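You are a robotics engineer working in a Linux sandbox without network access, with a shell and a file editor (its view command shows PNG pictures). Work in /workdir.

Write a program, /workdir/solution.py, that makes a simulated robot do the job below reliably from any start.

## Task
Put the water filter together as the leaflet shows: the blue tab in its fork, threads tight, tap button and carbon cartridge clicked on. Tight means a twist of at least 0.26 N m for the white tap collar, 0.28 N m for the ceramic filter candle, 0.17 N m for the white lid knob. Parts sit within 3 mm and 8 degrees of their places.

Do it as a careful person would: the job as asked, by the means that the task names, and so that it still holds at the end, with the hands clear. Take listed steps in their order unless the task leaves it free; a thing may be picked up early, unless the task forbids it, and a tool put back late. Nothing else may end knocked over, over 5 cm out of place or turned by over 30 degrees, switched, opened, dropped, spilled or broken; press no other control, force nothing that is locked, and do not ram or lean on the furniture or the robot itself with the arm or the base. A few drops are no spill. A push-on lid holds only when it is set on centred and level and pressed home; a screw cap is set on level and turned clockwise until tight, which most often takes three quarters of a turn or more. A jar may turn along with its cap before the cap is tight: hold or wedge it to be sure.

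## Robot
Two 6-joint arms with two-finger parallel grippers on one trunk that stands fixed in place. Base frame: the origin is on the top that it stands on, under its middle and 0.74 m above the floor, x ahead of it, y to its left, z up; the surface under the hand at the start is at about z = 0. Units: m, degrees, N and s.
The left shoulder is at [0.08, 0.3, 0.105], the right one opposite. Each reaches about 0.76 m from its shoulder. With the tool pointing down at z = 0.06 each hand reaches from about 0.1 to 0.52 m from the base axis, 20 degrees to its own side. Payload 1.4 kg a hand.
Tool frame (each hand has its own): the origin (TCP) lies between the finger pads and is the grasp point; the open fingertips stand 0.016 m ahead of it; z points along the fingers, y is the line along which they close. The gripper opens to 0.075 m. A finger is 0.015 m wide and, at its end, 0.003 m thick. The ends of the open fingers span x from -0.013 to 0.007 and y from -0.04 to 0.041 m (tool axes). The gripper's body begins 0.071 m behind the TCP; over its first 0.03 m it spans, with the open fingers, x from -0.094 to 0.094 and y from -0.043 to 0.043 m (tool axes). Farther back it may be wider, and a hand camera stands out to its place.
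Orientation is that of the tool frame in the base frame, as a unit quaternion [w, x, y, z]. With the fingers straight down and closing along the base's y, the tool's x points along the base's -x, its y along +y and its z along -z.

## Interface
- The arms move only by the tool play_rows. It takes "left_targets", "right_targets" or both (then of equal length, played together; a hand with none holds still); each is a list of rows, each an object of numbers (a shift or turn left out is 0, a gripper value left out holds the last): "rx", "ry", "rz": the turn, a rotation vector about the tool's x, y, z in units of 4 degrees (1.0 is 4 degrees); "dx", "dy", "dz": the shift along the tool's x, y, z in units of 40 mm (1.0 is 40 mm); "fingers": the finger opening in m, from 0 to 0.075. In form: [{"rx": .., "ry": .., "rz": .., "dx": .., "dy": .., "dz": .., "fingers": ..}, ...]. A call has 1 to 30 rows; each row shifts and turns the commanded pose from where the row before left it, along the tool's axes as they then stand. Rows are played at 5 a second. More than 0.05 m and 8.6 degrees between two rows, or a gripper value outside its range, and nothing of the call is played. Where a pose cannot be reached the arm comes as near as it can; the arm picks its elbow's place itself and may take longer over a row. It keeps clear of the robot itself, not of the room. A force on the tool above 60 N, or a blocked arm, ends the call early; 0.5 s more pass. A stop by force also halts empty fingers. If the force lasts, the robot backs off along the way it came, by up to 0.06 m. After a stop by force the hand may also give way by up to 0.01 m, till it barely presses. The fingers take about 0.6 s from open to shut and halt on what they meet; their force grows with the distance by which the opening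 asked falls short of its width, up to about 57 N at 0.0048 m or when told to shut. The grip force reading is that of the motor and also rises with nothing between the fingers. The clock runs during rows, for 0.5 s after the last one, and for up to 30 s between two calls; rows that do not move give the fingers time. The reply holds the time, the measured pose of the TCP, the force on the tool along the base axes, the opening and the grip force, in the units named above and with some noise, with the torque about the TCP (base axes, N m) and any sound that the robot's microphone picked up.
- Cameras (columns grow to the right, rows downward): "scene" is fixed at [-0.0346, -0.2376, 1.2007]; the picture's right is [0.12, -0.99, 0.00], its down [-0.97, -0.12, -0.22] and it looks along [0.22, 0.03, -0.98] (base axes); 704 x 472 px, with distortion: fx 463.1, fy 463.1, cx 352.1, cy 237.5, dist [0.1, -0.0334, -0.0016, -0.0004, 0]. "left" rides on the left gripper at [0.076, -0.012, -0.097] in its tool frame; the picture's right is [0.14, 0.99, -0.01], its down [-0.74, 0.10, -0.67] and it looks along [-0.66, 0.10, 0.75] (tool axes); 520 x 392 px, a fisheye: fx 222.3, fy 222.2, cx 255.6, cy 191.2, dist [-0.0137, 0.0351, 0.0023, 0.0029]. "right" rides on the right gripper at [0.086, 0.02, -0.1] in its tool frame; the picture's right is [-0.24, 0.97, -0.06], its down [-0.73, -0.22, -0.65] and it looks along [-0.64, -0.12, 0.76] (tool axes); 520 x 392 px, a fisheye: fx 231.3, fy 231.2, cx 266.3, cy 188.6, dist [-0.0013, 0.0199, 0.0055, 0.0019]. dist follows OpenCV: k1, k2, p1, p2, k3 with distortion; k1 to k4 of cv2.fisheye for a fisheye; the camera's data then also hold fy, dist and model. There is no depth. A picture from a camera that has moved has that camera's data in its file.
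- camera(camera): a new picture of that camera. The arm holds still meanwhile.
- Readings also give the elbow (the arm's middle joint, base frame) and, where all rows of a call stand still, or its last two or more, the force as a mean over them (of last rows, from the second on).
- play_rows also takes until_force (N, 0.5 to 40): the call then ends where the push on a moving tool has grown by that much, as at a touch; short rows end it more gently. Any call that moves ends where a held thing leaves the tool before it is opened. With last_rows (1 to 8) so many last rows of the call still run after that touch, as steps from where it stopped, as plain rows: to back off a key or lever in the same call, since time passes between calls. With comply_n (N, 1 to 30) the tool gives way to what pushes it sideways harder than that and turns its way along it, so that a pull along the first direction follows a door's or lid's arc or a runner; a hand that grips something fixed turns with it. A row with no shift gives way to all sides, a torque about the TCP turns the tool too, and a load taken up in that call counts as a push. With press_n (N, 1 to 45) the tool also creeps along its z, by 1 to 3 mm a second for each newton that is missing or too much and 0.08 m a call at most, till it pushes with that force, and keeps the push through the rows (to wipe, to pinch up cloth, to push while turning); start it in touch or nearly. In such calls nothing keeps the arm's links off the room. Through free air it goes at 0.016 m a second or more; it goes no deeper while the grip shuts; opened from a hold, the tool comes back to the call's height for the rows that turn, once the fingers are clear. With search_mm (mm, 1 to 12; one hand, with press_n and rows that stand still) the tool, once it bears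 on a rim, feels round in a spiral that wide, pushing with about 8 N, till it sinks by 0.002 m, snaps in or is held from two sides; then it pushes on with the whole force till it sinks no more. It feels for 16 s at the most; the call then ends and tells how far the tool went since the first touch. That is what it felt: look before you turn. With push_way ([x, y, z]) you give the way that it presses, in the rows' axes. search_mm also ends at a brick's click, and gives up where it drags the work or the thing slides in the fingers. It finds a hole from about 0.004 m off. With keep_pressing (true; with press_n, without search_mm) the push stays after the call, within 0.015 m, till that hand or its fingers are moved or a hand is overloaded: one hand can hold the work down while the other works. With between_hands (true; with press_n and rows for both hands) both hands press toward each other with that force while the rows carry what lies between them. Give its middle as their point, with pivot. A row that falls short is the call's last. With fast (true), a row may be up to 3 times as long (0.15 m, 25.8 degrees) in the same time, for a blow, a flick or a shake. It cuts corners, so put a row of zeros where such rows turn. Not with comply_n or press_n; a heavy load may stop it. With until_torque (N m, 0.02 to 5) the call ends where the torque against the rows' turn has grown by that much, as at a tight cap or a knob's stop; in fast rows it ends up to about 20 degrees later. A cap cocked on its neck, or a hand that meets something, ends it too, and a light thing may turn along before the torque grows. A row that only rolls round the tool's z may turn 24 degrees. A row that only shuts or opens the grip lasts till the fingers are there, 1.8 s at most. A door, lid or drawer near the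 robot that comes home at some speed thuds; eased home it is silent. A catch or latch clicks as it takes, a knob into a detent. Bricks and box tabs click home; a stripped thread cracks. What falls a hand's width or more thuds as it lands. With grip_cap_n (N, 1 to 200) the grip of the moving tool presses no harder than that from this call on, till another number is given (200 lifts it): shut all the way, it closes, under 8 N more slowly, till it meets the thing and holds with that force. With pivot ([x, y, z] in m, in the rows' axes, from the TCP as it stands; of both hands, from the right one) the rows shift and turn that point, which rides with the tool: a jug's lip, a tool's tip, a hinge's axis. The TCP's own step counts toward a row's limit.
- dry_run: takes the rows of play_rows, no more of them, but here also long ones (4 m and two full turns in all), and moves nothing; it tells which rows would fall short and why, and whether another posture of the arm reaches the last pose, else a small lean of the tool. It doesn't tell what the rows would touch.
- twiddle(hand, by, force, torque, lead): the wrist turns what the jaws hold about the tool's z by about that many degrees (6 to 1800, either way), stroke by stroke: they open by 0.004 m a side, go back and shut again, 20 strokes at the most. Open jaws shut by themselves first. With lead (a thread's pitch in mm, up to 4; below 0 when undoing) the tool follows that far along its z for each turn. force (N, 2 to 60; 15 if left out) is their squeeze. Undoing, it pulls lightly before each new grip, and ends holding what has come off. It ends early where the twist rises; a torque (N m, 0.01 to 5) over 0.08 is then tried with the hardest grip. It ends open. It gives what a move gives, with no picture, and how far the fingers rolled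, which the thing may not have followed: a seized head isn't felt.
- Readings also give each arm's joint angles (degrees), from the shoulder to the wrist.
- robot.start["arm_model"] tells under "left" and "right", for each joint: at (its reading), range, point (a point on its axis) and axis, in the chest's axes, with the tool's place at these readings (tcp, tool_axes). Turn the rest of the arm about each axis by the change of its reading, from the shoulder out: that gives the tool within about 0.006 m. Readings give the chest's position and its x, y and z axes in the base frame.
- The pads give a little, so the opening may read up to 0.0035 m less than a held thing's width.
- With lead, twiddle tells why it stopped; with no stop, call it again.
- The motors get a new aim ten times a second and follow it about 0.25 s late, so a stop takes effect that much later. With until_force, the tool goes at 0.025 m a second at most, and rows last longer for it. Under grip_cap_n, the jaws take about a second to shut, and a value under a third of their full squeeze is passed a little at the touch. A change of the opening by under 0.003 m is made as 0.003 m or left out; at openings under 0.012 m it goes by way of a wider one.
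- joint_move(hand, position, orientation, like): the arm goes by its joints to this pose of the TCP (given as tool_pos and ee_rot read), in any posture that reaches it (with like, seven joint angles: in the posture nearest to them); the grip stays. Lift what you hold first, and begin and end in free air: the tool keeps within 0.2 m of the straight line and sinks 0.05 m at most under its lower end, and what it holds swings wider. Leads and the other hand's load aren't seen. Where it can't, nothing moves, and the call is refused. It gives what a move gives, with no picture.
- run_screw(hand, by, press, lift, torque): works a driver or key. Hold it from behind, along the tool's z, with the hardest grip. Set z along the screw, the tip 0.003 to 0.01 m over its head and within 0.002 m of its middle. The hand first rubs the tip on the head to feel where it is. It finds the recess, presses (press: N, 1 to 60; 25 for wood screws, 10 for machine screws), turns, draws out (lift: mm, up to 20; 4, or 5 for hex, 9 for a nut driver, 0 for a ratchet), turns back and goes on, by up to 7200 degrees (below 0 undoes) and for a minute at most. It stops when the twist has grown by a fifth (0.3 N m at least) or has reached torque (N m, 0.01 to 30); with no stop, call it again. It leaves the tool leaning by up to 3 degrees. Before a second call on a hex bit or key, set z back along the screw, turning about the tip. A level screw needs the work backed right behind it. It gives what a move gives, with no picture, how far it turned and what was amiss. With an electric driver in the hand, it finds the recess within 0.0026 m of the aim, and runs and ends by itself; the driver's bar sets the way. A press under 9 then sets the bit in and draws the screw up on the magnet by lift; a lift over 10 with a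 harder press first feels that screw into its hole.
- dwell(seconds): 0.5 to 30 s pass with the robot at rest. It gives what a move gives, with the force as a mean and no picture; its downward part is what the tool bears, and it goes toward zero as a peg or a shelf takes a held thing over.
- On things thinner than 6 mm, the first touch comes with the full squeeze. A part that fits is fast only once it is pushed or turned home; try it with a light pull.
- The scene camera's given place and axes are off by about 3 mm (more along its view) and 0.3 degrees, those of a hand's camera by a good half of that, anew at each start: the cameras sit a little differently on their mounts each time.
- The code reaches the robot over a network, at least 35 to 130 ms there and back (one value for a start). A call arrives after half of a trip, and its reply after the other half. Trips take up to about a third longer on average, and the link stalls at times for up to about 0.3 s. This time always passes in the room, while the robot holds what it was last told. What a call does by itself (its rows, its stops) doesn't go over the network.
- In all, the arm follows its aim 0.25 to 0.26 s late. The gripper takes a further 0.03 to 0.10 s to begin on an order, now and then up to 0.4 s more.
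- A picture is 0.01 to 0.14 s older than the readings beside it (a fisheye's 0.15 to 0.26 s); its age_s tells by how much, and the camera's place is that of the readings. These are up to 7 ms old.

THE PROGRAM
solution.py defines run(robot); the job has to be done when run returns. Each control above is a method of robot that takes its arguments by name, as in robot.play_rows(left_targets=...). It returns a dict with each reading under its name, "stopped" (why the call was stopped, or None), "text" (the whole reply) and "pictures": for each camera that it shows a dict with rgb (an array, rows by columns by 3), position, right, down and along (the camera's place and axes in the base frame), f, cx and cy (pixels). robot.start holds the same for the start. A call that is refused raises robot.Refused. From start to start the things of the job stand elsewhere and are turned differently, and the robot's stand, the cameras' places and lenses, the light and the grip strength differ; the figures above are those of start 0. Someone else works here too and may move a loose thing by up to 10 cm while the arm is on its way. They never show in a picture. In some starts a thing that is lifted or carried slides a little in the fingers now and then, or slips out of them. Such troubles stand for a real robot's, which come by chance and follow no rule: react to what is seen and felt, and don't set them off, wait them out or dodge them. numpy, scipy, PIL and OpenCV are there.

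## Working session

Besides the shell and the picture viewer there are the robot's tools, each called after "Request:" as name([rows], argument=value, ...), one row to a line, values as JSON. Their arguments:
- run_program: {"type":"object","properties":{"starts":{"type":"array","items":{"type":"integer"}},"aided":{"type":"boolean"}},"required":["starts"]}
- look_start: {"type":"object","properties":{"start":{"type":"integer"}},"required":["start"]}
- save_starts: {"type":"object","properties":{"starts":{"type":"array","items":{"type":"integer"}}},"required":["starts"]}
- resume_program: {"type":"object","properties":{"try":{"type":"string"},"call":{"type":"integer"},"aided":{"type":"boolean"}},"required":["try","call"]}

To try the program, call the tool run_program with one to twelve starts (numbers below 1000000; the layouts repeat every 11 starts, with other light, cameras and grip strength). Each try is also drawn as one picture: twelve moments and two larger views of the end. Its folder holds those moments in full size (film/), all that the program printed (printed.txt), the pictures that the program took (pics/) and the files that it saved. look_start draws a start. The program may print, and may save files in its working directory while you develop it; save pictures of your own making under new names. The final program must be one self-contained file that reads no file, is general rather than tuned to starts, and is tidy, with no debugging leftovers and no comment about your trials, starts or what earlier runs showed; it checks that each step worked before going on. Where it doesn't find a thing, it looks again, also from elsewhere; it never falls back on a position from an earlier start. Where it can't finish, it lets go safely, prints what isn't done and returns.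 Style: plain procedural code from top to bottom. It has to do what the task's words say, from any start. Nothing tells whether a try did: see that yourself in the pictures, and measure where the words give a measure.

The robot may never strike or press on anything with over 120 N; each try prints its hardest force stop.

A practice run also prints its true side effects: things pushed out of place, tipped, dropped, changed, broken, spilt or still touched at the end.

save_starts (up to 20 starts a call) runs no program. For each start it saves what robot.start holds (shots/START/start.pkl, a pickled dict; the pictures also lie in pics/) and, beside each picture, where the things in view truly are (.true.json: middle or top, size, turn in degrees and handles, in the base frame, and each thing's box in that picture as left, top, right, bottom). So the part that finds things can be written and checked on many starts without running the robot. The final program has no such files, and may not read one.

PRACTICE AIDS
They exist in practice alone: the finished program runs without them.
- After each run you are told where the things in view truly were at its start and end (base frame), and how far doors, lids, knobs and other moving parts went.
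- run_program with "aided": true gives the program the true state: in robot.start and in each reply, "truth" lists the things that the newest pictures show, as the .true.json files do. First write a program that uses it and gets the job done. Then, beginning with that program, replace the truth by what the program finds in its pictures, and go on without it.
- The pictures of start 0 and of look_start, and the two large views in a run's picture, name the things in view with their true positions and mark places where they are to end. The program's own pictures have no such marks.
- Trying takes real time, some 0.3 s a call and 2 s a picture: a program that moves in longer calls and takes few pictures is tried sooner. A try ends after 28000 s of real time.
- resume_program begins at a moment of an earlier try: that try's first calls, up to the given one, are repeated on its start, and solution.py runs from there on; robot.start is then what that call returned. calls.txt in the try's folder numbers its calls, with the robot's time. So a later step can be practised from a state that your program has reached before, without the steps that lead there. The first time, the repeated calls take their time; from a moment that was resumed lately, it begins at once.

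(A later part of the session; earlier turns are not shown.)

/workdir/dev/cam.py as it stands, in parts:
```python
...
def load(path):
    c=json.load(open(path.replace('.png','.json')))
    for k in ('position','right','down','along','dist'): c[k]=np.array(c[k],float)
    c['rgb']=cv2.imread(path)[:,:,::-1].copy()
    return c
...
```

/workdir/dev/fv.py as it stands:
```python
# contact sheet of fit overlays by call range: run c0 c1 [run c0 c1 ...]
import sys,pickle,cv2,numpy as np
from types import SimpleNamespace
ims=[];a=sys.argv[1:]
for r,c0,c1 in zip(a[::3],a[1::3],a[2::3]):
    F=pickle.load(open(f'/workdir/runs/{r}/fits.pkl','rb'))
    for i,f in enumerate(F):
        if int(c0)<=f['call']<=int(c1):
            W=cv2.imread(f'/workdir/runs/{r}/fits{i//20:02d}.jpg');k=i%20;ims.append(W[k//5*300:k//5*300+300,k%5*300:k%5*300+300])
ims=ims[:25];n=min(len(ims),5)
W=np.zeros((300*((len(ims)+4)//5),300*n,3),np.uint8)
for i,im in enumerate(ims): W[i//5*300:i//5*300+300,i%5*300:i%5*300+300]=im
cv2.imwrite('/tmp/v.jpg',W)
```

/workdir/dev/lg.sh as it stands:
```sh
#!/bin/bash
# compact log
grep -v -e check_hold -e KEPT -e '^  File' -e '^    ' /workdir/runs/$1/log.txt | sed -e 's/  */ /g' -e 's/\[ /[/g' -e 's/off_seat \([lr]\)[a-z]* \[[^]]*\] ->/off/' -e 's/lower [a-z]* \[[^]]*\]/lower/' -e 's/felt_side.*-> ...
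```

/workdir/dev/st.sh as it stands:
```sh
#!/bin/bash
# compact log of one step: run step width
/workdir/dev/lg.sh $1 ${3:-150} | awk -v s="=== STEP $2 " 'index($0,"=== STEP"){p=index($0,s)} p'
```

View /workdir/runs/057_start3/film.png

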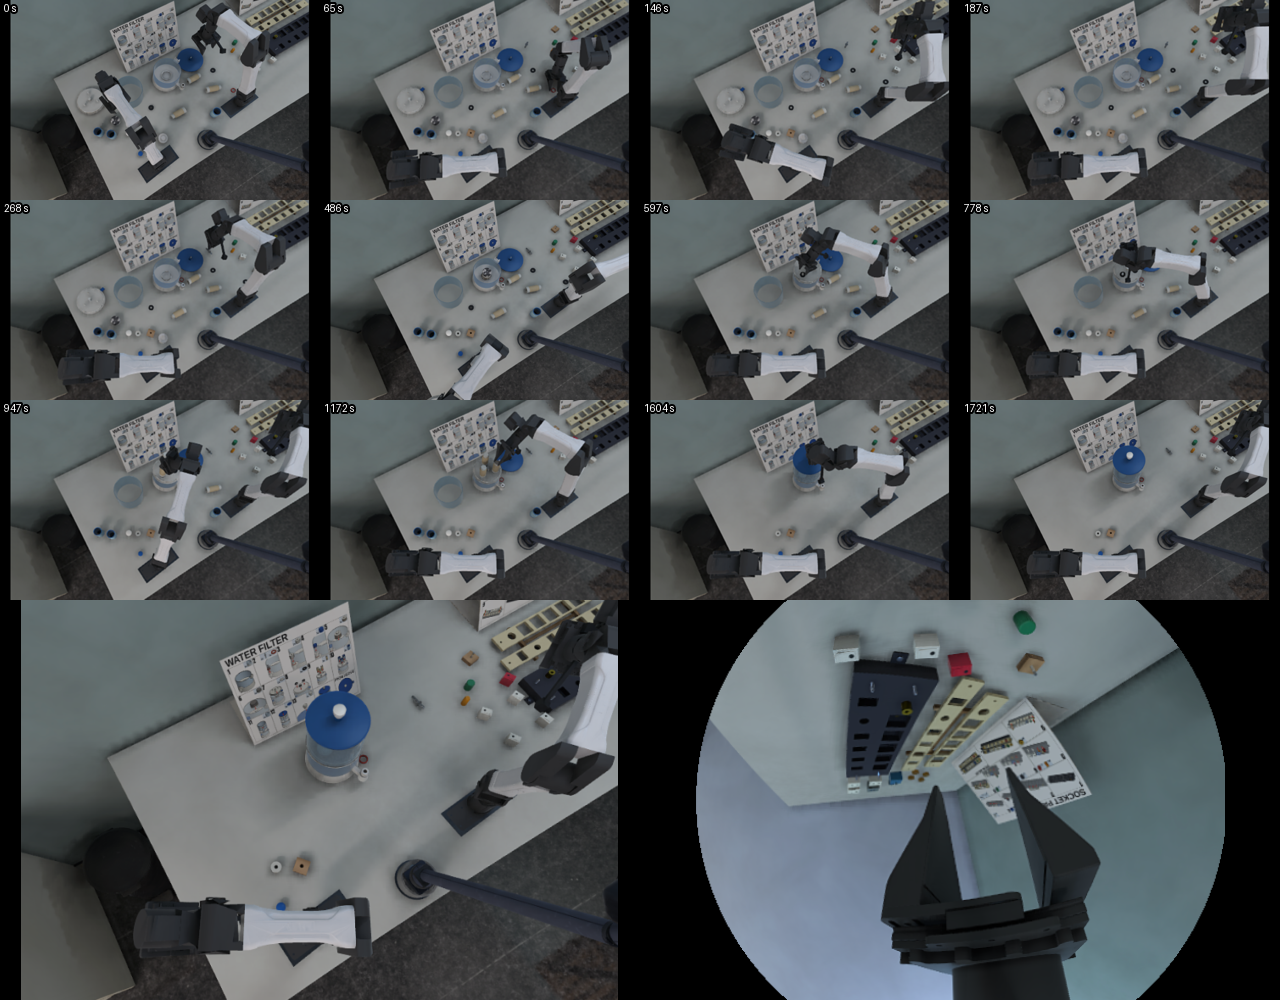

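```bash
cd /workdir && grep -n "base est" runs/057_start2/log.txt | cut -c1-150 | sed -n 1,16p; dev/st.sh 057_start2 11 130 | head -64
```

```text
4:[16|52] calibrate right -> None base est [388.9  63.2  -0.3] -97.3 size 0.896 true [363.  59.  55.] tilt 0 yaw -97.0 [-0.003, 0.113]
26:[73|154] base est [388.3  60.8  -0.3] -98.6 size 0.892 true [362.  56.  55.] tilt 0 yaw -98.0 [-0.003, 0.113] [(array([276.,  77.,  65.]), 0, -102.
30:[84|175] calibrate left -> None base est [386.7  59.8   0.1] -98.5 size 0.893 true [362.  56.  55.] tilt 0 yaw -98.0 [-0.003, 0.113]
44:[106|206] base est [386.   60.5   0.1] -98.5 size 0.893 true [362.  56.  55.] tilt 0 yaw -98.0 [-0.003, 0.113] [(array([276.,  76.,  73.]), 0, 26.0
114:[211|419] base est [387.   58.5   0.3] -101.8 size 0.892 true [363.  58.  55.] tilt 0 yaw -101.0 [-0.003, 0.113] [(array([278.,  82.,  77.]), 0, 1
137:[245|467] base est [387.6  58.6   0.3] -101.5 size 0.892 true [363.  58.  55.] tilt 0 yaw -101.0 [-0.003, 0.113] [(array([278.,  81.,  99.]), 0, -
156:[264|495] base est [387.8  59.7   0.2] -101.4 size 0.893 true [363.  58.  55.] tilt 0 yaw -101.0 [-0.003, 0.113] [(array([387.,  60.,  58.]), 1, -
181:[297|549] base est [388.3  59.3   0.1] -101.6 size 0.893 true [363.  58.  55.] tilt 0 yaw -101.0 [-0.003, 0.113] [(array([387.,  60.,  80.]), 0, -
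208:[328|600] base est [388.5  59.2  -0.7] -101.4 size 0.894 true [363.  58.  55.] tilt 0 yaw -101.0 [-0.003, 0.113] [(array([386.,  50., 119.]), 0, -
234:[359|655] base est [389.7  60.   -0.7] -101.3 size 0.894 true [364.  58.  55.] tilt 0 yaw -101.0 [-0.003, 0.113] [(array([ 287., -167.,   -1.]), 0
252:[379|685] base est [390.1  61.2  -0.8] -101.3 size 0.894 true [364.  58.  55.] tilt 0 yaw -101.0 [-0.003, 0.113] [(array([396., 100., 119.]), 0, 5
272:[402|721] base est [390.1  60.7  -1. ] -101.2 size 0.894 true [364.  58.  55.] tilt 0 yaw -101.0 [-0.003, 0.113] [(array([396., 100., 119.]), 0, 5
331:[489|904] base est [389.7  60.9  -0.8] -100.6 size 0.894 true [365.  57.  55.] tilt 0 yaw -100.0 [-0.003, 0.113] []
844:[972|1799] base est [393.4  62.2  -0.4] -102.0 size 0.893 true [366.  59.  55.] tilt 0 yaw -101.0 [-0.003, 0.113] [(array([109., 188.,  28.]), 0, 
1052:[1130|2118] base est [394.   62.3  -0.7] -102.3 size 0.895 true [366.  59.  55.] tilt 0 yaw -101.0 [-0.003, 0.113] [(array([355.,  49., 148.]), 0
1089:[1155|2169] base est [409.1  52.8  -0.7] -112.9 size 0.895 true [382.  55.  55.] tilt 0 yaw -114.0 [-0.003, 0.113] [(array([407.,  51., 162.]), 0
[489|904] === STEP 11 ('candle', 1)
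[489|904] next_carry candle [397.1 100.5 122.6] -> (candle[412. -289. 16.] plan(right w0 t88 0>0 sFalse m29) [120.7 0. 15.9])
[492|909] barred right [459.9 -282.1 19.9] -> False
[492|909] go_above candle[411. -294. 16.] plan(right w0 t88 0>0 sFalse m29) -> True
[496|916] grip right candle 0 -> None F[-0.3 0. -0.1] T[-0.01, 0.02, 0.01] o32.9 z20.8
[503|931] lower -> 13.0 F[0.5 -0.3 4.7] T[-0.02, -0.21, 0.0] o32.9 z25.5
[506|934] set_down right [120.7 0. 15.9] 0.0 -> None
[506|934] next_carry candle [397.1 100.5 122.6] -> (candle[123. -5. 16.] plan(left w0 t66 12>130 s120.0 m26) None)
[510|946] barred left [178.5 -1.6 22.4] -> False
[510|946] go_above candle[125. 2. 16.] plan(left w0 t66 12>130 s120.0 m26) -> True
[515|954] grip left candle 0 -> None F[-0.1 -0.1 0. ] T[0.0, 0.0, 0.01] o32.9 z22.6
[518|960] off [1.5 1.8 30.3 1.3 -2.3 -0.4]
[520|962] off [1.8 1. 24.7 0.3 -1.4 0. ]
[522|965] off [0.1 -1.6 21.3 -1.1 0.7 -0.2]
[524|968] off [-0. 0.8 21. 0.7 -0.2 0.1]
[527|976] lower -> 12.6 F[0.2 -2.3 4.8] T[0.03, 0.03, -0.02] o32.9 z189.9
[527|976] side [-0.4 -0.2]
[528|976] off [5.1 -1.6 15.6 -1.3 -0.4 0.4]
[530|981] lower -> 14.1 F[-0.3 -2. 4. ] T[0.0, 0.04, -0.01] o32.9 z190.6
[530|981] side [0.4 -0.5]
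[531|981] off [1.1 -0.2 15.5 -1.4 1.5 0.5]
[533|986] lower -> 14.1 F[-0.1 -1.7 4.1] T[0.01, 0.03, -0.01] o32.9 z190.6
[533|986] side [0.1 0.2]
[534|986] off [2.3 0.9 15.9 -1.4 1.4 0.5]
[536|992] lower -> 14.2 F[-0.3 -1.8 4.1] T[0.05, 0.03, -0.02] o32.9 z190.7
[536|992] side [-0. 0.7]
[537|992] off [2.6 -2. 15.1 -0.9 2. 0.4]
[539|997] lower -> 13.8 F[-0.2 -1.8 3.6] T[0.02, 0.05, -0.04] o32.9 z190.5
[539|997] side [0. 0.2]
[540|997] off [1.6 -0.8 15.9 -1.3 0.9 0.4]
[542|1002] lower -> 14.2 F[-0.1 -1.7 3.7] T[0.0, 0.05, -0.04] o32.9 z190.7
[542|1002] side [-0. -0.]
[543|1002] off [3.7 0.3 15.4 -1.6 0.8 0.3]
[545|1008] lower -> 13.9 F[0. -2.3 3.9] T[-0.01, 0.02, -0.03] o32.9 z190.5
[545|1008] side [-0.1 -0.5]
[546|1008] off [2.9 -1.5 14.9 -0.3 -2.2 0.2]
[548|1013] lower -> 13.3 F[0. -1.4 3.9] T[0.04, 0.06, -0.03] o32.9 z190.6
[548|1013] side [0.3 0.7]
[549|1013] off [-0.1 -0.9 15.4 -1. -1.9 0.5]
[552|1021] lower -> 13.1 F[-0.1 -0.8 4.1] T[0.02, -0.01, 0.0] o32.9 z190.4
[552|1021] side [-0. 0.1]
[553|1021] off [2.2 -3.7 15.6 -0.8 0.6 0.4]
[555|1026] lower -> 13.9 F[0.1 -1.7 4.3] T[0.03, 0.07, -0.01] o32.9 z190.4
[555|1026] side [0. 0.6]
[556|1026] off [3.8 1.4 15.7 -1.2 0.9 0.2]
[558|1032] lower -> 14.4 F[-0.2 -1.8 3.8] T[0.02, 0.04, -0.03] o32.9 z190.9
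[558|1032] side [0.1 0.2]
[559|1032] off [-0.4 0.4 15.9 -1.1 0.8 0.1]
[561|1037] lower -> 14.0 F[-0.1 -2. 4. ] T[0.0, 0.05, -0.02] o32.9 z190.5
[561|1037] side [-0.1 -0.4]
[562|1037] off [2.7 2.7 15.7 -1.7 1.1 0.2]
[564|1042] lower -> 13.9 F[-0.6 -0.8 3.8] T[0.0, 0.07, 0.01] o32.9 z190.4
[564|1042] side [-0.2 -0.3]
[565|1042] off [3.6 -4. 15.4 -1.2 0.8 0.2]
[567|1048] lower -> 14.0 F[-0.1 -2.1 4. ] T[-0.01, 0.09, -0.03] o32.9 z190.5
[567|1048] side [-0.5 -0.6]
[568|1048] off [2.9 4.5 15.5 -1.1 1.2 0.4]
[570|1053] lower -> 13.9 F[-0.2 -1.8 3.9] T[0.01, 0.05, 0.0] o32.9 z190.4
[570|1053] side [-0. 0.5]
[571|1053] off [1.1 -0.5 15.1 -0.4 -1.3 0.2]
[573|1058] lower -> 13.5 F[-0.2 -1.9 4.2] T[0.03, 0.06, -0.02] o32.9 z190.8
[573|1058] side [-0. 0.4]
[574|1058] off [3.8 -5.1 15.4 -0.9 -1.9 0.3]
candle: the candle does not go into its place
```

```bash
cd /workdir && cat dev/pk.py | head -40; python3 dev/pk.py candle 057_start2 057_start0 057_start3 057_start4 | cut -c1-170 | head -120; python3 dev/fv.py 057_start2 524 531 057_start2 559 559
```

```text
import re,sys
kinds=sys.argv[1].split(',')
for r in sys.argv[2:]:
    kind=None;cur=[];pend=None;pl='';pre=None
    def flush(end):
        global cur,pend
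        if pend is not None: cur.append(f'{pend:.1f}')
        if cur and kind in kinds: print(r[:3]+r[9:],kind[:4],pl,' '.join(cur),end)
        cur=[];pend=None
    L=open(f'/workdir/runs/{r}/log.txt').read().split('\n')
    for i,l in enumerate(L):
        if '=== STEP' in l: flush('?');kind=l.split("'")[1]
        elif 'go_above' in l: pl=re.sub(r'.*plan\((\w)\w* w\S+ (t\S+) .*',r'\1\2',l)
        elif '] lower' in l and ('felt_side' in L[i+1] or 'IN by' in L[i+1]): pend=float(l.split('->')[1].split()[0])
        elif 'off_seat' in l and pend is not None:
            o=[float(x) for x in l.split('->')[1].strip(' []').split()];cur.append(f'{pend:.1f}({o[0]:.1f},{o[1]:.1f},{o[2]:.1f})');pend=None
        elif 'IN by' in l:
            o=[float(x) for x in l.split('readings')[1].strip(' []').split()];cur.append(f'{pend:.1f}({o[0]:.1f},{o[1]:.1f},{o[2]:.1f})');pend=None;flush('IN')
        elif 'does not go' in l: flush('FAIL')
0572 cand rt66 5.3(3.4,1.1,6.0) IN
0572 cand lt66 12.6(5.1,-1.6,15.6) 14.1(1.1,-0.2,15.5) 14.1(2.3,0.9,15.9) 14.2(2.6,-2.0,15.1) 13.8(1.6,-0.8,15.9) 14.2(3.7,0.3,15.4) 13.9(2.9,-1.5,14.9) 13.3(-0.1,-0.9,15
0572 cand lt66 12.3(7.3,-2.9,14.8) 14.2(1.1,-1.1,15.8) 13.9(1.8,-0.0,16.0) 13.7(4.7,-2.4,15.5) 14.3(1.0,-2.3,16.2) 14.3(2.6,2.7,16.1) 13.9(2.7,-1.2,15.8) 13.8(4.0,0.3,15.
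0572 cand lt62 11.7(7.4,-3.4,14.6) 13.5(3.0,-2.3,14.5) 13.0(1.2,-0.3,15.0) 13.2(1.1,-3.3,14.9) 12.9(2.6,-2.5,14.9) 13.2(2.9,-0.1,14.9) 13.2(3.1,-1.9,14.5) 12.5(2.8,2.1,14
0572 cand lt74 11.9(11.5,-4.2,15.3) 14.8(-0.3,-2.0,16.0) 13.9(1.9,-0.6,15.7) 13.9(2.6,1.6,15.5) 13.3(9.6,-3.8,15.7) 14.6(-6.9,3.1,15.8) 12.2(7.3,-2.1,15.3) 14.9(1.8,-4.3,
0572 cand lt74 12.1(7.1,-0.5,15.3) 14.1(4.1,-3.4,15.9) 14.6(-2.0,0.7,15.4) 12.9(4.3,-0.7,15.3) 13.9(5.5,-3.7,14.9) 13.5(-1.2,-0.2,15.3) 13.1(7.8,-3.0,14.6) 13.9(-0.3,-0.8
0572 cand rt66 11.1(9.0,-5.1,13.9) 12.8(8.8,-2.7,15.3) 2.6(-4.2,4.7,3.5) IN
0570 cand rt62 6.2(2.3,1.3,6.2) IN
0570 cand rt62 6.8(0.5,2.0,6.9) IN
0570 cand rt74 5.8(3.6,1.1,6.0) IN
0573 cand rt62 6.7(4.0,-0.2,7.3) IN
0573 cand lt66 7.3(1.1,0.5,7.6) IN
0573 cand rt74 7.7(3.8,1.0,8.3) INTraceback (most recent call last):
  File "/workdir/dev/pk.py", line 18, in <module>
    o=[float(x) for x in l.split('readings')[1].strip(' []').split()];cur.append(f'{pend:.1f}({o[0]:.1f},{o[1]:.1f},{o[2]:.1f})');pend=None;flush('IN')
                                                                                   ^^^^^^^^^^
TypeError: unsupported format string passed to NoneType.__format__
```

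View /tmp/v.jpg

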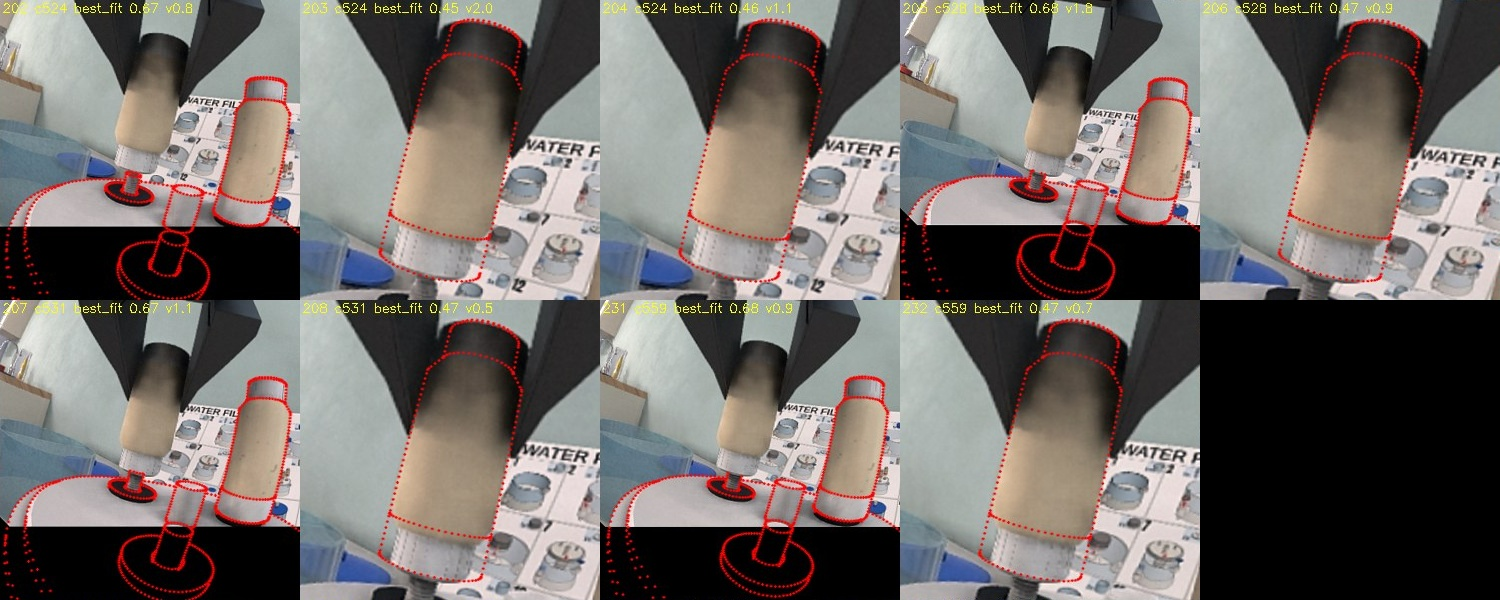

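```bash
cd /workdir && cat src/h_scene.py; sed -n '/^def visible_edges/,$p' src/c_vision.py; cat dev/scn.py
```

```text
# ---------------------------------------------------------------- finding the things on the table

# Colours against the table's: brightness, red against blue, green, and roughness; and how far each may be off.
PLAIN = np.array([(-0.05, -0.01, 0.0, 0), (0.3, 0.08, 0.04, 9)])
WHITE = np.array([(0.2, 0.03, 0.0, 0), (0.22, 0.07, 0.04, 9)])
GREY = np.array([(-0.53, -0.07, 0.0, 0), (0.28, 0.09, 0.04, 9)])
MOTTLED = np.array([(-0.65, -0.04, 0.0, 0.42), (0.7, 0.1, 0.04, 0.12)])
BLACK = np.array([(-1.25, -0.12, 0.0, 0), (0.3, 0.12, 0.05, 9)])
HOLE = np.array([(-1.6, -0.2, 0.0, 0), (0.55, 0.3, 0.12, 9)])
BLUE = np.array([(-0.47, -0.96, -0.06, 0), (0.35, 0.25, 0.12, 9)])
MESH = np.array([(-0.42, -0.44, -0.03, 0), (0.4, 0.2, 0.06, 9)])
GLASS = np.array([(-0.15, -0.15, 0.01, 0), (0.25, 0.12, 0.05, 9)])
RED = np.array([(-0.55, 0.42, -0.12, 0), (0.3, 0.22, 0.07, 9)])
CLAY = np.array([(0.12, 0.27, 0.02, 0), (0.25, 0.1, 0.04, 9)])
# For each kind: how many there are, the least agreement of its edges and of its colours, its circles
# (radius, height) that show from above, and circles of colour. The kinds that are hardest to mistake come first.
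MARKS = {
    "lid": (1, 0.4, 0.45, [(86.8, 10)], [(35, 18, BLUE), (72, 14, BLUE)]),
    "deck": (1, 0.35, 0.6, [(79.9, 18.4), (87, 10)], [(25, 18.4, WHITE), (65, 18.4, WHITE)]),
    "base": (1, 0.42, 0.5, [(84.1, 44.9), (32, 51.3), (83.8, 120.3)], [(82, 85, GLASS)]),
    "tank": (1, 0.42, 0.5, [(83.4, 116.4), (83.4, 0)], [(82, 58, GLASS)]),
    "sleeve": (3, 0.5, 0.65, [(22.9, 69), (20.2, 69)], [(7, 69, HOLE), (21.5, 69, MESH)]),
    "washer": (3, 0.6, 0.65, [(16.8, 3), (5.9, 3)], [(11.5, 4.5, BLACK), (1, 2, GREY), (24, 0, PLAIN)]),
    "seal": (1, 0.45, 0.65, [(14.9, 3), (10.8, 3)], [(12.8, 4.6, RED), (22, 0, PLAIN)]),
    "button": (1, 0.65, 0.65, [(13.4, 14.6)], [(2, 18, BLUE), (8, 17, BLUE), (28, 0, PLAIN)]),
    "candle": (3, 0.3, 0.55, [], [(4, 37, CLAY), (14, 28, CLAY), (58, 0, PLAIN)]),
    "collar": (1, 0.65, 0.65, [(15.8, 20.3), (5.2, 20.3)], [(11, 20.3, WHITE), (1, 20.3, HOLE)]),
    "mineral": (1, 0.55, 0.65, [(27.3, 30.6), (12.4, 38)], [(20, 30.6, WHITE), (5, 39.3, WHITE)]),
    "knob": (1, 0.6, 0.65, [(17.3, 24.8)], [(2, 28.5, WHITE), (7, 28, WHITE), (12, 27, WHITE), (34, 0, PLAIN)]),
    "carbon": (1, 0.22, 0.6, [(26.8, 28.4)], [(8, 29.6, MOTTLED), (20, 29.6, MOTTLED), (40, 20, PLAIN)]),
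    "spindle": (1, 0.2, 0.65, [(9.3, 38)], [(0, 14, GREY), (0, 26, GREY), (5, 38, GREY), (0, 52, GREY), (19, 30, PLAIN)]),
}
LYING = shift(z=18.7) @ spin("y", 90) @ shift(z=-44)  # a candle on its side


def silhouette(view, shape, margin=2):
    """The pixels that the shape covers."""
    mask = np.zeros_like(view.valid)
    for body in shape:
        points = apply(inv(view.pose) @ body["pose"], body["points"])
        if points[:, 2].min() > 5:
            cv2.fillConvexPoly(mask, cv2.convexHull(to_pixels(view, points).clip(-999, 1999).astype(np.int32)), 1)
    return ndimage.binary_dilation(mask, iterations=margin)


def cover(view, shape):
    """Leaves out what the shape hides."""
    view.valid[silhouette(view, [body for body in shape if not body["clear"]])] = 0
    view.field *= view.valid[..., None]


def from_above(view, image, height=0):
    """The image laid on the table's map, as if all in it were at this height."""
    height = 4 * round(height / 4)
    if height not in view.levels:
        view.levels[height] = to_pixels(view, apply(inv(view.pose), MAP + (height + cell.errors[TABLE]) * UP))
    return sample(image, view.levels[height])


def overview(view):
    """Readies a view for searching: leaves out the robot and takes the colours against the table's."""
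    view.levels = {}
    cover(view, arm_shape(cell.arms[0]) + arm_shape(cell.arms[1]) + STAND)
    worktop = (from_above(view, view.valid) > 0) & (np.abs(MAP[..., :2] - (320, 0)) < (300, 650)).all(-1)
    columns, rows = view.levels[0][worktop][::7].T.astype(int)
    v, u = (np.indices(view.valid.shape).T - (rows.mean(), columns.mean())).T.clip(-0.55 * view.f, 0.55 * view.f) / view.f
    terms, shades = np.stack([u * 0 + 1, u, v, u * u, u * v, v * v], -1), np.log(view.rgb + 0.02)
    factors = np.r_[[np.median(shades[rows, columns], 0)], np.zeros((5, 3))]
    for within in (0.3, 0.2, 0.15, 0.1):
        plain = np.abs(shades[rows, columns] - terms[rows, columns] @ factors - within / 4).max(1) < within
        some = terms[rows[plain], columns[plain]]
        factors = np.linalg.solve(some.T @ some + np.diag([1e-6, 1, 1, 3, 3, 3]), some.T @ shades[rows[plain], columns[plain]])
    rgb = view.rgb / np.exp(terms @ factors)
    grey = rgb.mean(2) + 0.15
    bright = np.log(grey - 0.05) - 0.08
    rough = np.sqrt(np.abs(ndimage.gaussian_filter(bright ** 2, 2.5) - ndimage.gaussian_filter(bright, 2.5) ** 2))
    view.tone = np.float32(np.stack([bright, (rgb[..., 0] - rgb[..., 2]) / grey, (rgb[..., 1] - rgb.mean(2)) / grey, rough], -1))
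    sharp = gradients(np.float32(rgb))[0] > 0.07 ** 2
    view.busy = sharp | (np.abs(ndimage.gaussian_filter(view.tone[..., :3], (1, 1, 0)) - (-0.3, -0.03, 0)) > (0.5, 0.15, 0.07)).any(-1)
    return view


def like(tones, valid, colour):
    """How well the tones agree with the colour, from 0 to 1."""
    return np.float32(np.where(valid, np.exp(-0.25 * (((tones - colour[0]) / colour[1]) ** 2).sum(-1)), 0.4))


def ring_means(image, radius):
    """The image's mean on a circle round each place of the map; of an edge field, what runs along the circle."""
    count = int(radius / PITCH) + 3
    offsets = PITCH * (np.arange(-count, count + 1)[:, None] * 1j + np.arange(-count, count + 1))
    ring = np.exp(-0.5 * ((np.abs(offsets) - radius) / 1.2) ** 2)
    if image.ndim == 2:
        return cv2.filter2D(image, -1, ring / ring.sum())
    kernel = ring / ring.sum() * np.exp(2j * np.angle(offsets))
    return cv2.filter2D(image[..., 0], -1, kernel.real) + cv2.filter2D(image[..., 1], -1, kernel.imag)


def likeness(view, kind, size):
    """For each place of the map, how much it looks like a thing of this kind."""
    rings, colours = MARKS[kind][3:]
    edges = [ring_means(edge_field(from_above(view, view.image, z), from_above(view, view.valid, z), view.noise), r * size)
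             for r, z in rings]
    shades = [ring_means(from_above(view, like(view.tone, view.valid, colour), z), r * size) for r, z, colour in colours]
    return 1.5 * np.abs(np.prod(shades, 0)) ** (1 / len(shades)) + sum(edges) / max(len(edges), 1)


def colour_match(view, kind, pose):
    """How well the colours agree with a thing of this kind at the pose, or at each of a stack."""
    marks = [(circle(radius, height, 12), colour) for radius, height, colour in MARKS[kind][4]]
    if kind == "candle":
        marks = [(np.array([(-10, y, z) for y in across for z in along]), colour) for across, along, colour
                 in (((-11, 0, 11), (20, 32, 44, 56, 68), CLAY), ((-7, 7), (7, 84), WHITE))]
    if kind == "deck":
        marks.append((circle(5, 12, 4) + (99, 0, 0), BLUE))
    spots = [(to_pixels(view, apply(inv(view.pose) @ pose, points)), colour) for points, colour in marks]
    shades = [like(sample(view.tone, at), sample(view.valid, at), colour).mean(-1) for at, colour in spots]
    return np.prod(shades, 0) ** (1 / len(shades))


def candidates(view, kind):
    """The places that look most like a thing of this kind: each the agreement of edges and colours, and the pose."""
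    shape, alike, found = SHAPES[kind], likeness(view, kind, cell.size), []
    best = alike.max()
    while len(found) < 5 and alike.max() > best - 0.6:
        place = MAP[np.unravel_index(alike.argmax(), alike.shape)]
        alike[norm(MAP - place) < 1.3 * shape[0]["high"][0] + 12] = -9
        poses = shift(*place + cell.errors[TABLE] * UP) @ spin("z", np.arange(0.0, 360.0, 5.0)) @ grow(cell.size)
        spread = np.eye(6)[:, (0, 1, 5)] * (2.5, 2.5, 3)
        if kind == "candle":
            poses = np.concatenate([shift(x, y) @ poses[:36] for x in range(-18, 19, 4) for y in range(-18, 19, 4)])
            pose = poses[colour_match(view, kind, poses @ LYING).argmax()]
            poses, spread = pose @ spin("z", np.array([0, 180])) @ LYING, np.eye(6)[:, (1, 2, 3)] * (3, 4, 5)
        elif kind == "deck":
            poses = poses[[colour_match(view, kind, poses).argmax()]]
        elif kind == "base":
            poses = poses[np.argsort([agreement(view, visible_edges(view, shape[2:], pose, []), pose) for pose in poses])[-3:]]
        else:
            poses, spread = poses[:1], spread[:, :2]
        fitted = max((fit(view, shape, pose, spread, []) for pose in poses), key=lambda fitted: fitted.score)
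        found.append((fitted.score, colour_match(view, kind, fitted.pose), fitted.pose))
    return found


def size_seen(views):
    """The size of the parts against their shapes, from the large round ones."""
    sizes = np.arange(0.82, 1.13, 0.02)
    merits = [sum(likeness(view, kind, size).max() for kind in ("lid", "tank") for view in views) for size in sizes]
    return np.average(sizes, weights=np.exp(15 / len(views) * (np.array(merits) - max(merits))))


def footprint(thing):
    radius = 18 if thing.lying else thing.shape[0]["high"][0]
    return apply(thing.pose, (0, 0, 44 * thing.lying))[:2], radius * size_of(thing.pose)


def find_thing(views, kind):
    """The likeliest further thing of this kind that shows in the views, or None."""
    found = sorted((each for view in views for each in candidates(view, kind)), key=lambda each: -each[0] - each[1])
    for score, colour, pose in found:
        thing = new_thing(kind, pose, kind == "candle")
        middle, radius = footprint(thing)
        apart = all(norm(middle - footprint(it)[0]) > 0.8 * (radius + footprint(it)[1]) for it in standing())
        apart &= all(norm(middle - footprint(it)[0]) > 12 for it in cell.mistaken if it.kind == kind)
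        if score > MARKS[kind][1] and colour > MARKS[kind][2] and apart and distances(cell.clutter[1:], np.r_[middle, 0]) > 0:
            return thing


def missing(kind):
    return MARKS[kind][0] - cell.fitted.count(kind) - sum(it.kind == kind for it in cell.things)


def find_things(views):
    """Adds the missing things that show in the views, and maps what else stands on the table."""
    cell.size, cell.clutter = cell.size or size_seen(views[-1:]), []
    for thing in standing():
        cover(views[-1], placed(thing.shape, thing.pose))
    for kinds in (list(MARKS)[:4], list(MARKS)[4:]):
        for kind in kinds:
            while missing(kind) > 0 and (thing := find_thing(views, kind)):
                cell.things.append(thing)
                for view in views:
                    cover(view, placed(thing.shape, thing.pose))
        map_clutter(views)


def map_clutter(views):
    """Maps what is not bare table in any view that shows it: low things, and large bright ones that stand tall."""
    def morphed(area, operation, width):
        disc = cv2.getStructuringElement(cv2.MORPH_ELLIPSE, (int(width / PITCH) | 1,) * 2)
        return cv2.morphologyEx(np.uint8(area), operation, disc) > 0

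    known = sum((placed(thing.shape, thing.pose) for thing in standing()), [])
    seen, bare, bright = (np.zeros(MAP.shape[:2], bool) for _ in range(3))
    for view in views:
        shows = from_above(view, view.valid * ~silhouette(view, known, 4)) > 0
        busy = shows & (from_above(view, np.uint8(view.busy)) > 0)
        bright |= busy & (from_above(view, view.tone)[..., 0] > 0)
        seen, bare = seen | shows, bare | shows & ~morphed(busy, cv2.MORPH_CLOSE, 18)
    low = morphed(morphed(seen & ~bare, cv2.MORPH_OPEN, 16), cv2.MORPH_ERODE, 6)
    tall = morphed(bright & ~bare & (MAP[..., 0] > 450), cv2.MORPH_CLOSE, 60)
    tall &= morphed(morphed(tall, cv2.MORPH_OPEN, 110), cv2.MORPH_DILATE, 50)
    cell.clutter = [heap(low, 45), heap(tall, 290, 0.2)]
    cell.bare = ~low & ~tall & (from_above(views[0], np.ones_like(views[0].valid)) > 0)


def scene_view():
    picture = cell.robot.camera(camera="scene")["pictures"]["scene"]
    return overview(prepare(picture))


def still_there(view, thing):
    """Whether the thing shows where it was, or cannot be seen there."""
    if (view.valid[silhouette(view, placed(thing.shape, thing.pose))] == 0).mean() > 0.3:
        return True
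    found = fit(view, thing.shape, thing.pose, np.r_[thing.pose[:2, :3].T, np.zeros((3, 2))] * 3, [])
    edges, colours = MARKS[thing.kind][1:3]
    return found.score > 0.85 * edges and colour_match(view, thing.kind, found.pose) > 0.9 * colours


def survey(kinds, views=()):
    """Looks over the table with the arms swung aside, drops the things that are gone and finds the missing ones.
    While one of these kinds is missing it looks again, with the arms elsewhere and at last with their own cameras."""
    views = list(views)
    for heading, out, height in ((105, 270, 250), (135, 400, 260), (35, 270, 250)):
        for arm in cell.arms:
            if heading > 105:
                travel(arm, arm.foot @ spin("z", heading * arm.side) @ tool_at((270, 0, 250), 0, 40))
            travel(arm, arm.foot @ spin("z", heading * arm.side) @ tool_at((out, 0, height), 0, 40))
        views.append(scene_view())
        if heading == 105:
            kept = [arm.load for arm in cell.arms] + [find_base(views[-1])] if cell.base else []
            cell.things = [it for it in cell.things if any(it is each for each in kept) or still_there(views[-1], it)]
        find_things(views)
        if not any(missing(kind) for kind in kinds):
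            break
    else:
        look_round(kinds)
    cell.base = next((thing for thing in cell.things if thing.kind == "base"), None)
    loosen(BASE, [8, 8, 2])


def look_round(kinds):
    """Searches the table with the hands' cameras for the kinds of which none has been found."""
    for arm, heading in [(arm, heading) for arm in cell.arms for heading in (45, 0, -45)]:
        wanted = [kind for kind in kinds if not any(it.kind == kind for it in cell.things + [cell.loose] * bool(cell.loose))]
        goal = arm.foot @ spin("z", heading * arm.side) @ tool_at((250, 0, 260), 0, 10)
        if wanted and merits(arm, goal[None], (0,), 75, obstacles())[0] > 8:
            park(other(arm))
            travel(arm, goal, None if arm.load else 75)
            view = overview(snap(arm))
            for thing in standing():
                cover(view, placed(thing.shape, thing.pose))
            cell.things += filter(None, (find_thing([view], kind) for kind in wanted))
    cell.mistaken = []


def find_base(view):
    """Finds the filter again if it has been moved, and leaves it out of the view. Gives it, unless it is still bare."""
    base = cell.base
    if cell.fitted or cell.loose:
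        near, far = (fit(view, base.shape, base.pose, np.eye(6)[:, (0, 1, 5)] * spread, []) for spread in ((7, 7, 1), (45, 45, 8)))
        base.pose = far.pose if far.score > near.score + 0.08 else base.pose
        cover(view, placed(base.shape, base.pose))
        return base
def visible_edges(view, shape, pose, screen):
    """The shape's edges that are hidden neither by itself nor by the screen."""
    points, ways, weights = outline(shape, apply(inv(pose), view.pose[:3, 3]), 3.5 / view.f)
    seen = ~hidden(placed(shape, pose) + screen, apply(pose, points), view.pose[:3, 3])
    return points[seen], ways[seen], weights[seen]


def project(view, pose, points, ways):
    """Pixels of these edge points and the edges' normals there."""
    frame = inv(view.pose) @ pose
    pixels = to_pixels(view, apply(frame, points))
    along = to_pixels(view, apply(frame, points + ways * 0.1)) - pixels
    along /= norm(along)[:, None] + 1e-12
    return pixels, np.stack([-along[:, 1], along[:, 0]], 1)


def edge_scores(field, pixels, normals, weights):
    """How well edges at these pixels (last axis but one) agree with the picture: 0 by chance, 1 at best."""
    doubled = np.stack([normals[:, 0] ** 2 - normals[:, 1] ** 2, 2 * normals[:, 0] * normals[:, 1]], 1)
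    found = sample(field, pixels).reshape(pixels.shape[:-2] + (-1,))
    return found @ (doubled * weights[:, None]).ravel() / (weights.sum() + 1e-9)


def agreement(view, edges, pose):
    """How well those of the edges that lie in the picture agree with it."""
    if not len(edges[0]):
        return 0.0
    pixels, normals = project(view, pose, *edges[:2])
    return float(edge_scores(view.field, pixels[None], normals, edges[2] * sample(view.valid, pixels[None])[0])[0])


def edge_offsets(view, pixels, normals, reach):
    """For each point, how far along its normal the picture's edge lies, and how clear that edge is."""
    across = np.arange(-reach - 1.5, reach + 1.51, 0.25)
    along = np.stack([normals[:, 1], -normals[:, 0]], 1)
    strip = sum(sample(view.image, (pixels + along * t)[:, None] + normals[:, None] * across[:, None])
                for t in (-1.5, -0.5, 0.5, 1.5)) / 4
    slope = norm(ndimage.gaussian_filter1d(strip, 2.4, axis=1, order=1, mode="nearest")) * 4
    clear = slope ** 2 / (slope ** 2 + (4 * view.noise) ** 2)
    peak = (slope >= np.roll(slope, 1, 1)) & (slope > np.roll(slope, -1, 1)) & (np.abs(across) <= reach)
    merit = peak * np.sqrt(slope) * clear * np.exp(-0.5 * (across / (0.6 * reach)) ** 2)
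    rows, best = np.arange(len(pixels)), np.clip(merit.argmax(1), 1, len(across) - 2)
    low, mid, high = slope[rows, best - 1], slope[rows, best], slope[rows, best + 1]
    offsets = across[best] + 0.125 * np.clip((high - low) / (2 * mid - low - high + 1e-12), -1, 1)
    return offsets, clear[rows, best] * peak[rows, best] * (sample(view.valid, pixels[None])[0] > 0)


def pixel_slopes(view, pose, spread, values, points):
    frame = inv(view.pose) @ pose
    return slopes_of(lambda v: to_pixels(view, apply(frame @ nudge(spread @ v), points)), values)


def refine(view, edges, pose, spread, values, reaches):
    """Draws the edges onto the picture's edges, starting from these values."""
    points, ways, weights = edges
    for reach in reaches:
        pixels, normals = project(view, pose @ nudge(spread @ values), points, ways)
        offsets, clear = edge_offsets(view, pixels, normals, reach)
        slopes = np.einsum("ni,nik->nk", normals, pixel_slopes(view, pose, spread, values, points))
        step = np.zeros(len(values))
        for width in (1.0, 0.5, 0.3, 0.3):
            trust = clear * weights / (1 + ((offsets - slopes @ step) / (width * reach)) ** 2) ** 2
            trust *= 3 / (1 + trust.sum() / 60)
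            information = slopes.T @ (slopes * trust[:, None]) + np.eye(len(values))
            step = np.linalg.solve(information, slopes.T @ (trust * offsets) - values)
        values = values + step
    found = pose @ nudge(spread @ values)
    return SimpleNamespace(pose=found, values=values, doubt=inv(information), score=agreement(view, edges, found))


def match(view, edges, pose, spread):
    """The best fit of the edges near pose. spread turns values of 0 +- 1 into offsets in the pose's axes."""
    points, ways, weights = edges
    count = spread.shape[1]
    pixels, normals = project(view, pose, points, ways)
    some = np.flatnonzero(sample(view.valid, pixels[None])[0] > 0) if len(points) else []
    if len(some) < 12:
        return SimpleNamespace(pose=pose, values=np.zeros(count), doubt=np.eye(count), score=0.0)
    some = some[::len(some) // 200 + 1]
    rng = np.random.default_rng(0)
    slopes = pixel_slopes(view, pose, spread, np.zeros(count), points[some]).reshape(-1, count)
    metric = np.linalg.cholesky(slopes.T @ slopes / len(some) + 1e-6 * np.eye(count))
    guesses = rng.normal(size=(int(np.clip(25 * (metric ** 2).sum(), 300, 8000)), count)) * 1.3
    for blur, keep in ((2.5, 60), (2.0, 40), (1.2, 25), (0.5, 5)):
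        moved = pixels[some] + (guesses @ slopes.T).reshape(len(guesses), -1, 2)
        field = cv2.GaussianBlur(view.field, (0, 0), blur)
        merit = edge_scores(field, moved, normals[some], weights[some]) - 0.003 * (guesses ** 2).sum(1)
        guesses, best = guesses[np.argsort(-merit)], []
        while len(guesses) and len(best) < keep:
            best.append(guesses[0])
            guesses = guesses[norm((guesses - guesses[0]) @ metric) > max(blur, 1.5)]
        scatter = np.linalg.cholesky(inv(2 * np.eye(count) + metric @ metric.T * (1.2 / blur) ** 2))
        guesses = np.concatenate([best, np.repeat(best, 40, 0) + rng.normal(size=(len(best) * 40, count)) @ scatter.T])
    fits = [refine(view, edges, pose, spread, values, (4, 3, 2.5, 2, 1.5)) for values in best]
    return max(fits, key=lambda found: found.score - 0.004 * found.values @ found.values)


def fit(view, shape, pose, spread, screen):
    """Fits the shape to the view; once more with fresh edges if it lay far from pose."""
    spread = np.diag(spread) if np.ndim(spread) == 1 else spread
    found = match(view, visible_edges(view, shape, pose, screen), pose, spread)
    edges = visible_edges(view, shape, found.pose, screen)
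    if found.score > 0.1 and len(edges[0]) > 12:
        found = refine(view, edges, pose, spread, found.values, (3, 2, 1.5, 1.5))
    return found
exec(open('/workdir/dev/lib.py').read())
NAMES={'filter base':'base','red tap seal':'seal','tap spindle':'spindle','mineral stone cartridge':'mineral','candle deck':'deck','black rubber washer':'washer','blue mesh sleeve':'sleeve','clear upper tank':'tank','blue filter lid':'lid','white tap collar':'collar','blue tap button':'button','black carbon cartridge':'carbon','ceramic filter candle':'candle','white lid knob':'knob'}
def truths(T):
    b=[t for t in T if t['name']=='filter base'][0];s=b['size'][1]/0.226;z0=b['foot_top_z'][0]*1000
    return s,[(NAMES[t['name']],shift(t['centre'][0]*1000,t['centre'][1]*1000,z0)@spin('z',t['yaw'])@grow(s)@{'base':shift(-8,26),'deck':shift(-12,0)}.get(NAMES[t['name']],np.eye(4))) for t in T if t['name'] in NAMES]
def load(n):
    S=pickle.load(open(f'/workdir/runs/022_start{n}/survey.pkl','rb'));set_up(SimpleNamespace(start=S['start']));return S
```

```bash
cd /workdir && sed -n 89,101p runs/057_start3/calls.txt | tr '\n' ';'; python3 - <<'E'
import pickle
from types import SimpleNamespace
F=pickle.load(open('/workdir/runs/057_start3/fits.pkl','rb'))
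last=None
for f in F:
    if 40<f['call']<135:
        s=[(t['name'][-7:],t['centre'],t['tilt'],t['yaw']) for t in f['truth'] if t['name'] in('tap spindle','red tap seal')]
        if s and s!=last: print(f['call'],s);last=s
E
python3 dev/fv.py 057_start3 90 99 057_start3 130 132
```

```text
89 184.8 s play_rows;90 186.6 s play_rows;91 191.6 s play_rows;92 191.6 s camera;93 192.8 s play_rows;94 192.8 s camera;95 193.0 s dry_run;96 194.5 s play_rows;97 196.9 s play_rows;98 198.2 s play_rows;99 199.8 s play_rows;100 201.1 s play_rows;101 202.7 s play_rows;42 [('ap seal', [0.282, -0.378, 0.001], 0, 90.0), ('spindle', [0.463, -0.379, 0.028], 0, 150.0)]
92 [('ap seal', [0.373, -0.113, 0.001], 180, 128.0), ('spindle', [0.463, -0.379, 0.028], 0, 150.0)]
107 [('ap seal', [0.373, -0.113, 0.001], 180, 128.0), ('spindle', [0.425, -0.377, 0.007], 82, 107.0)]
```

View /tmp/v.jpg

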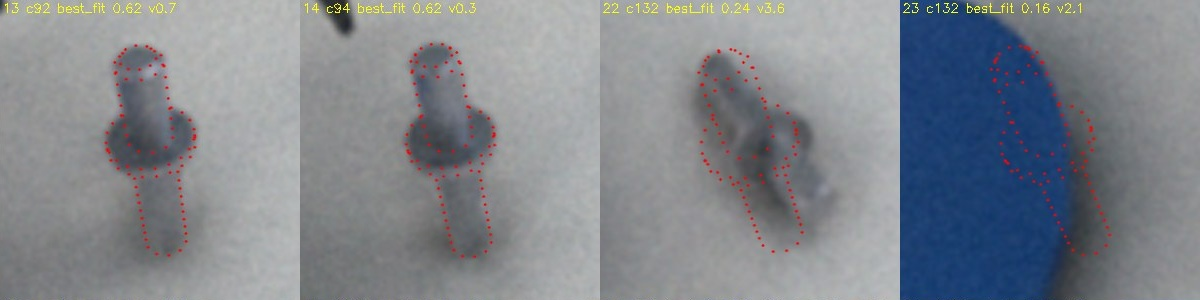

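```bash
cd /workdir && cp solution.py /tmp/sol57.py && cat > solution.py <<'E'
def run(robot):
    print(robot.start['right_tool_pos'],robot.start['right_opening'])
    robot.camera(camera='right')
    r=robot.play_rows(right_targets=[{'fingers':0}]*4,grip_cap_n=25);print(r['right_tool_pos'],r['right_opening'])
    robot.camera(camera='right')
E
```

```text
(no output)
```

Request:
resume_program(try="057_start3", call=96, aided=true)

```text
start 3: the program ran to its end; ended at 196 s after 3 calls; force stops 0; side effects: filter spindle is still touched; picture: runs/058_start3/film.png
truly, at the start (base frame, m): filter base middle [0.414, -0.049, 0.06], turned -75.0 degrees; red tap seal middle [0.135, -0.32, 0.001], turned -10.0 degrees; tap spindle middle [0.463, -0.379, 0.028], turned 150.0 degrees; mineral stone cartridge middle [0.149, 0.201, 0.018], turned -159.0 degrees; candle deck middle [0.583, 0.403, 0.02], turned -77.0 degrees; black rubber washer middle [0.337, 0.147, 0.001], turned 64.0 degrees; blue mesh sleeve middle [0.384, 0.47, 0.032], turned 106.0 degrees; blue mesh sleeve middle [0.331, 0.42, 0.032], turned 93.0 degrees; black rubber washer middle [0.308, -0.311, 0.001], turned 119.0 degrees; blue mesh sleeve middle [0.092, -0.127, 0.032], turned -43.0 degrees; clear upper tank middle [0.473, 0.207, 0.054], turned -116.0 degrees; blue filter lid middle [0.447, -0.239, 0.021], turned 84.0 degrees; white tap collar middle [0.253, 0.299, 0.008], turned -9.0 degrees; blue tap button middle [0.156, 0.35, 0.007], turned -50.0 degrees; black carbon cartridge middle [0.391, 0.362, 0.013], turned -98.0 degrees; ceramic filter candle middle [0.332, -0.173, 0.017], turned -96.0 degrees
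truly, at the end (base frame, m): filter base middle [0.414, -0.049, 0.06], turned -75.0 degrees; red tap seal middle [0.373, -0.113, 0.001], turned 128.0 degrees; tap spindle middle [0.463, -0.379, 0.028], turned 159.0 degrees; mineral stone cartridge middle [0.149, 0.201, 0.018], turned -159.0 degrees; candle deck middle [0.583, 0.403, 0.02], turned -77.0 degrees; black rubber washer middle [0.337, 0.147, 0.001], turned 64.0 degrees; blue mesh sleeve middle [0.384, 0.47, 0.032], turned 106.0 degrees; blue mesh sleeve middle [0.331, 0.42, 0.032], turned 93.0 degrees; black rubber washer middle [0.308, -0.311, 0.001], turned 119.0 degrees; blue mesh sleeve middle [0.092, -0.127, 0.032], turned -43.0 degrees; clear upper tank middle [0.473, 0.207, 0.054], turned -116.0 degrees; blue filter lid middle [0.447, -0.239, 0.021], turned 84.0 degrees; white tap collar middle [0.253, 0.299, 0.008], turned -9.0 degrees; blue tap button middle [0.156, 0.35, 0.007], turned -50.0 degrees; black carbon cartridge middle [0.391, 0.362, 0.013], turned -98.0 degrees; ceramic filter candle middle [0.33, -0.173, 0.017], turned 174.0 degrees
[0.4645, -0.3796, 0.053] 0.0259
[0.4651, -0.3793, 0.053] 0.0088
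```

```bash
cd /workdir && cat > solution.py <<'E'
def run(robot):
    print(robot.start['time_s'])
    r=robot.play_rows(right_targets=[{'dx':0.0,'fingers':0.0}]*4,grip_cap_n=25);print(r['time_s'],r['right_tool_pos'],r['right_opening'])
    robot.camera(camera='right')
E
ls runs/058_start3/pics | tail -6; python3 - <<'E'
import cv2,glob,numpy as np
f=sorted(glob.glob('/workdir/runs/058_start3/pics/*right.png'))[-2:]
cv2.imwrite('/tmp/v.jpg',np.hstack([cv2.resize(cv2.imread(x)[80:260,170:370][::-1,::-1],None,fx=3,fy=3,interpolation=cv2.INTER_CUBIC) for x in f]))
E
```

```text
119_right.json
119_right.png
121_right.json
121_right.png
```

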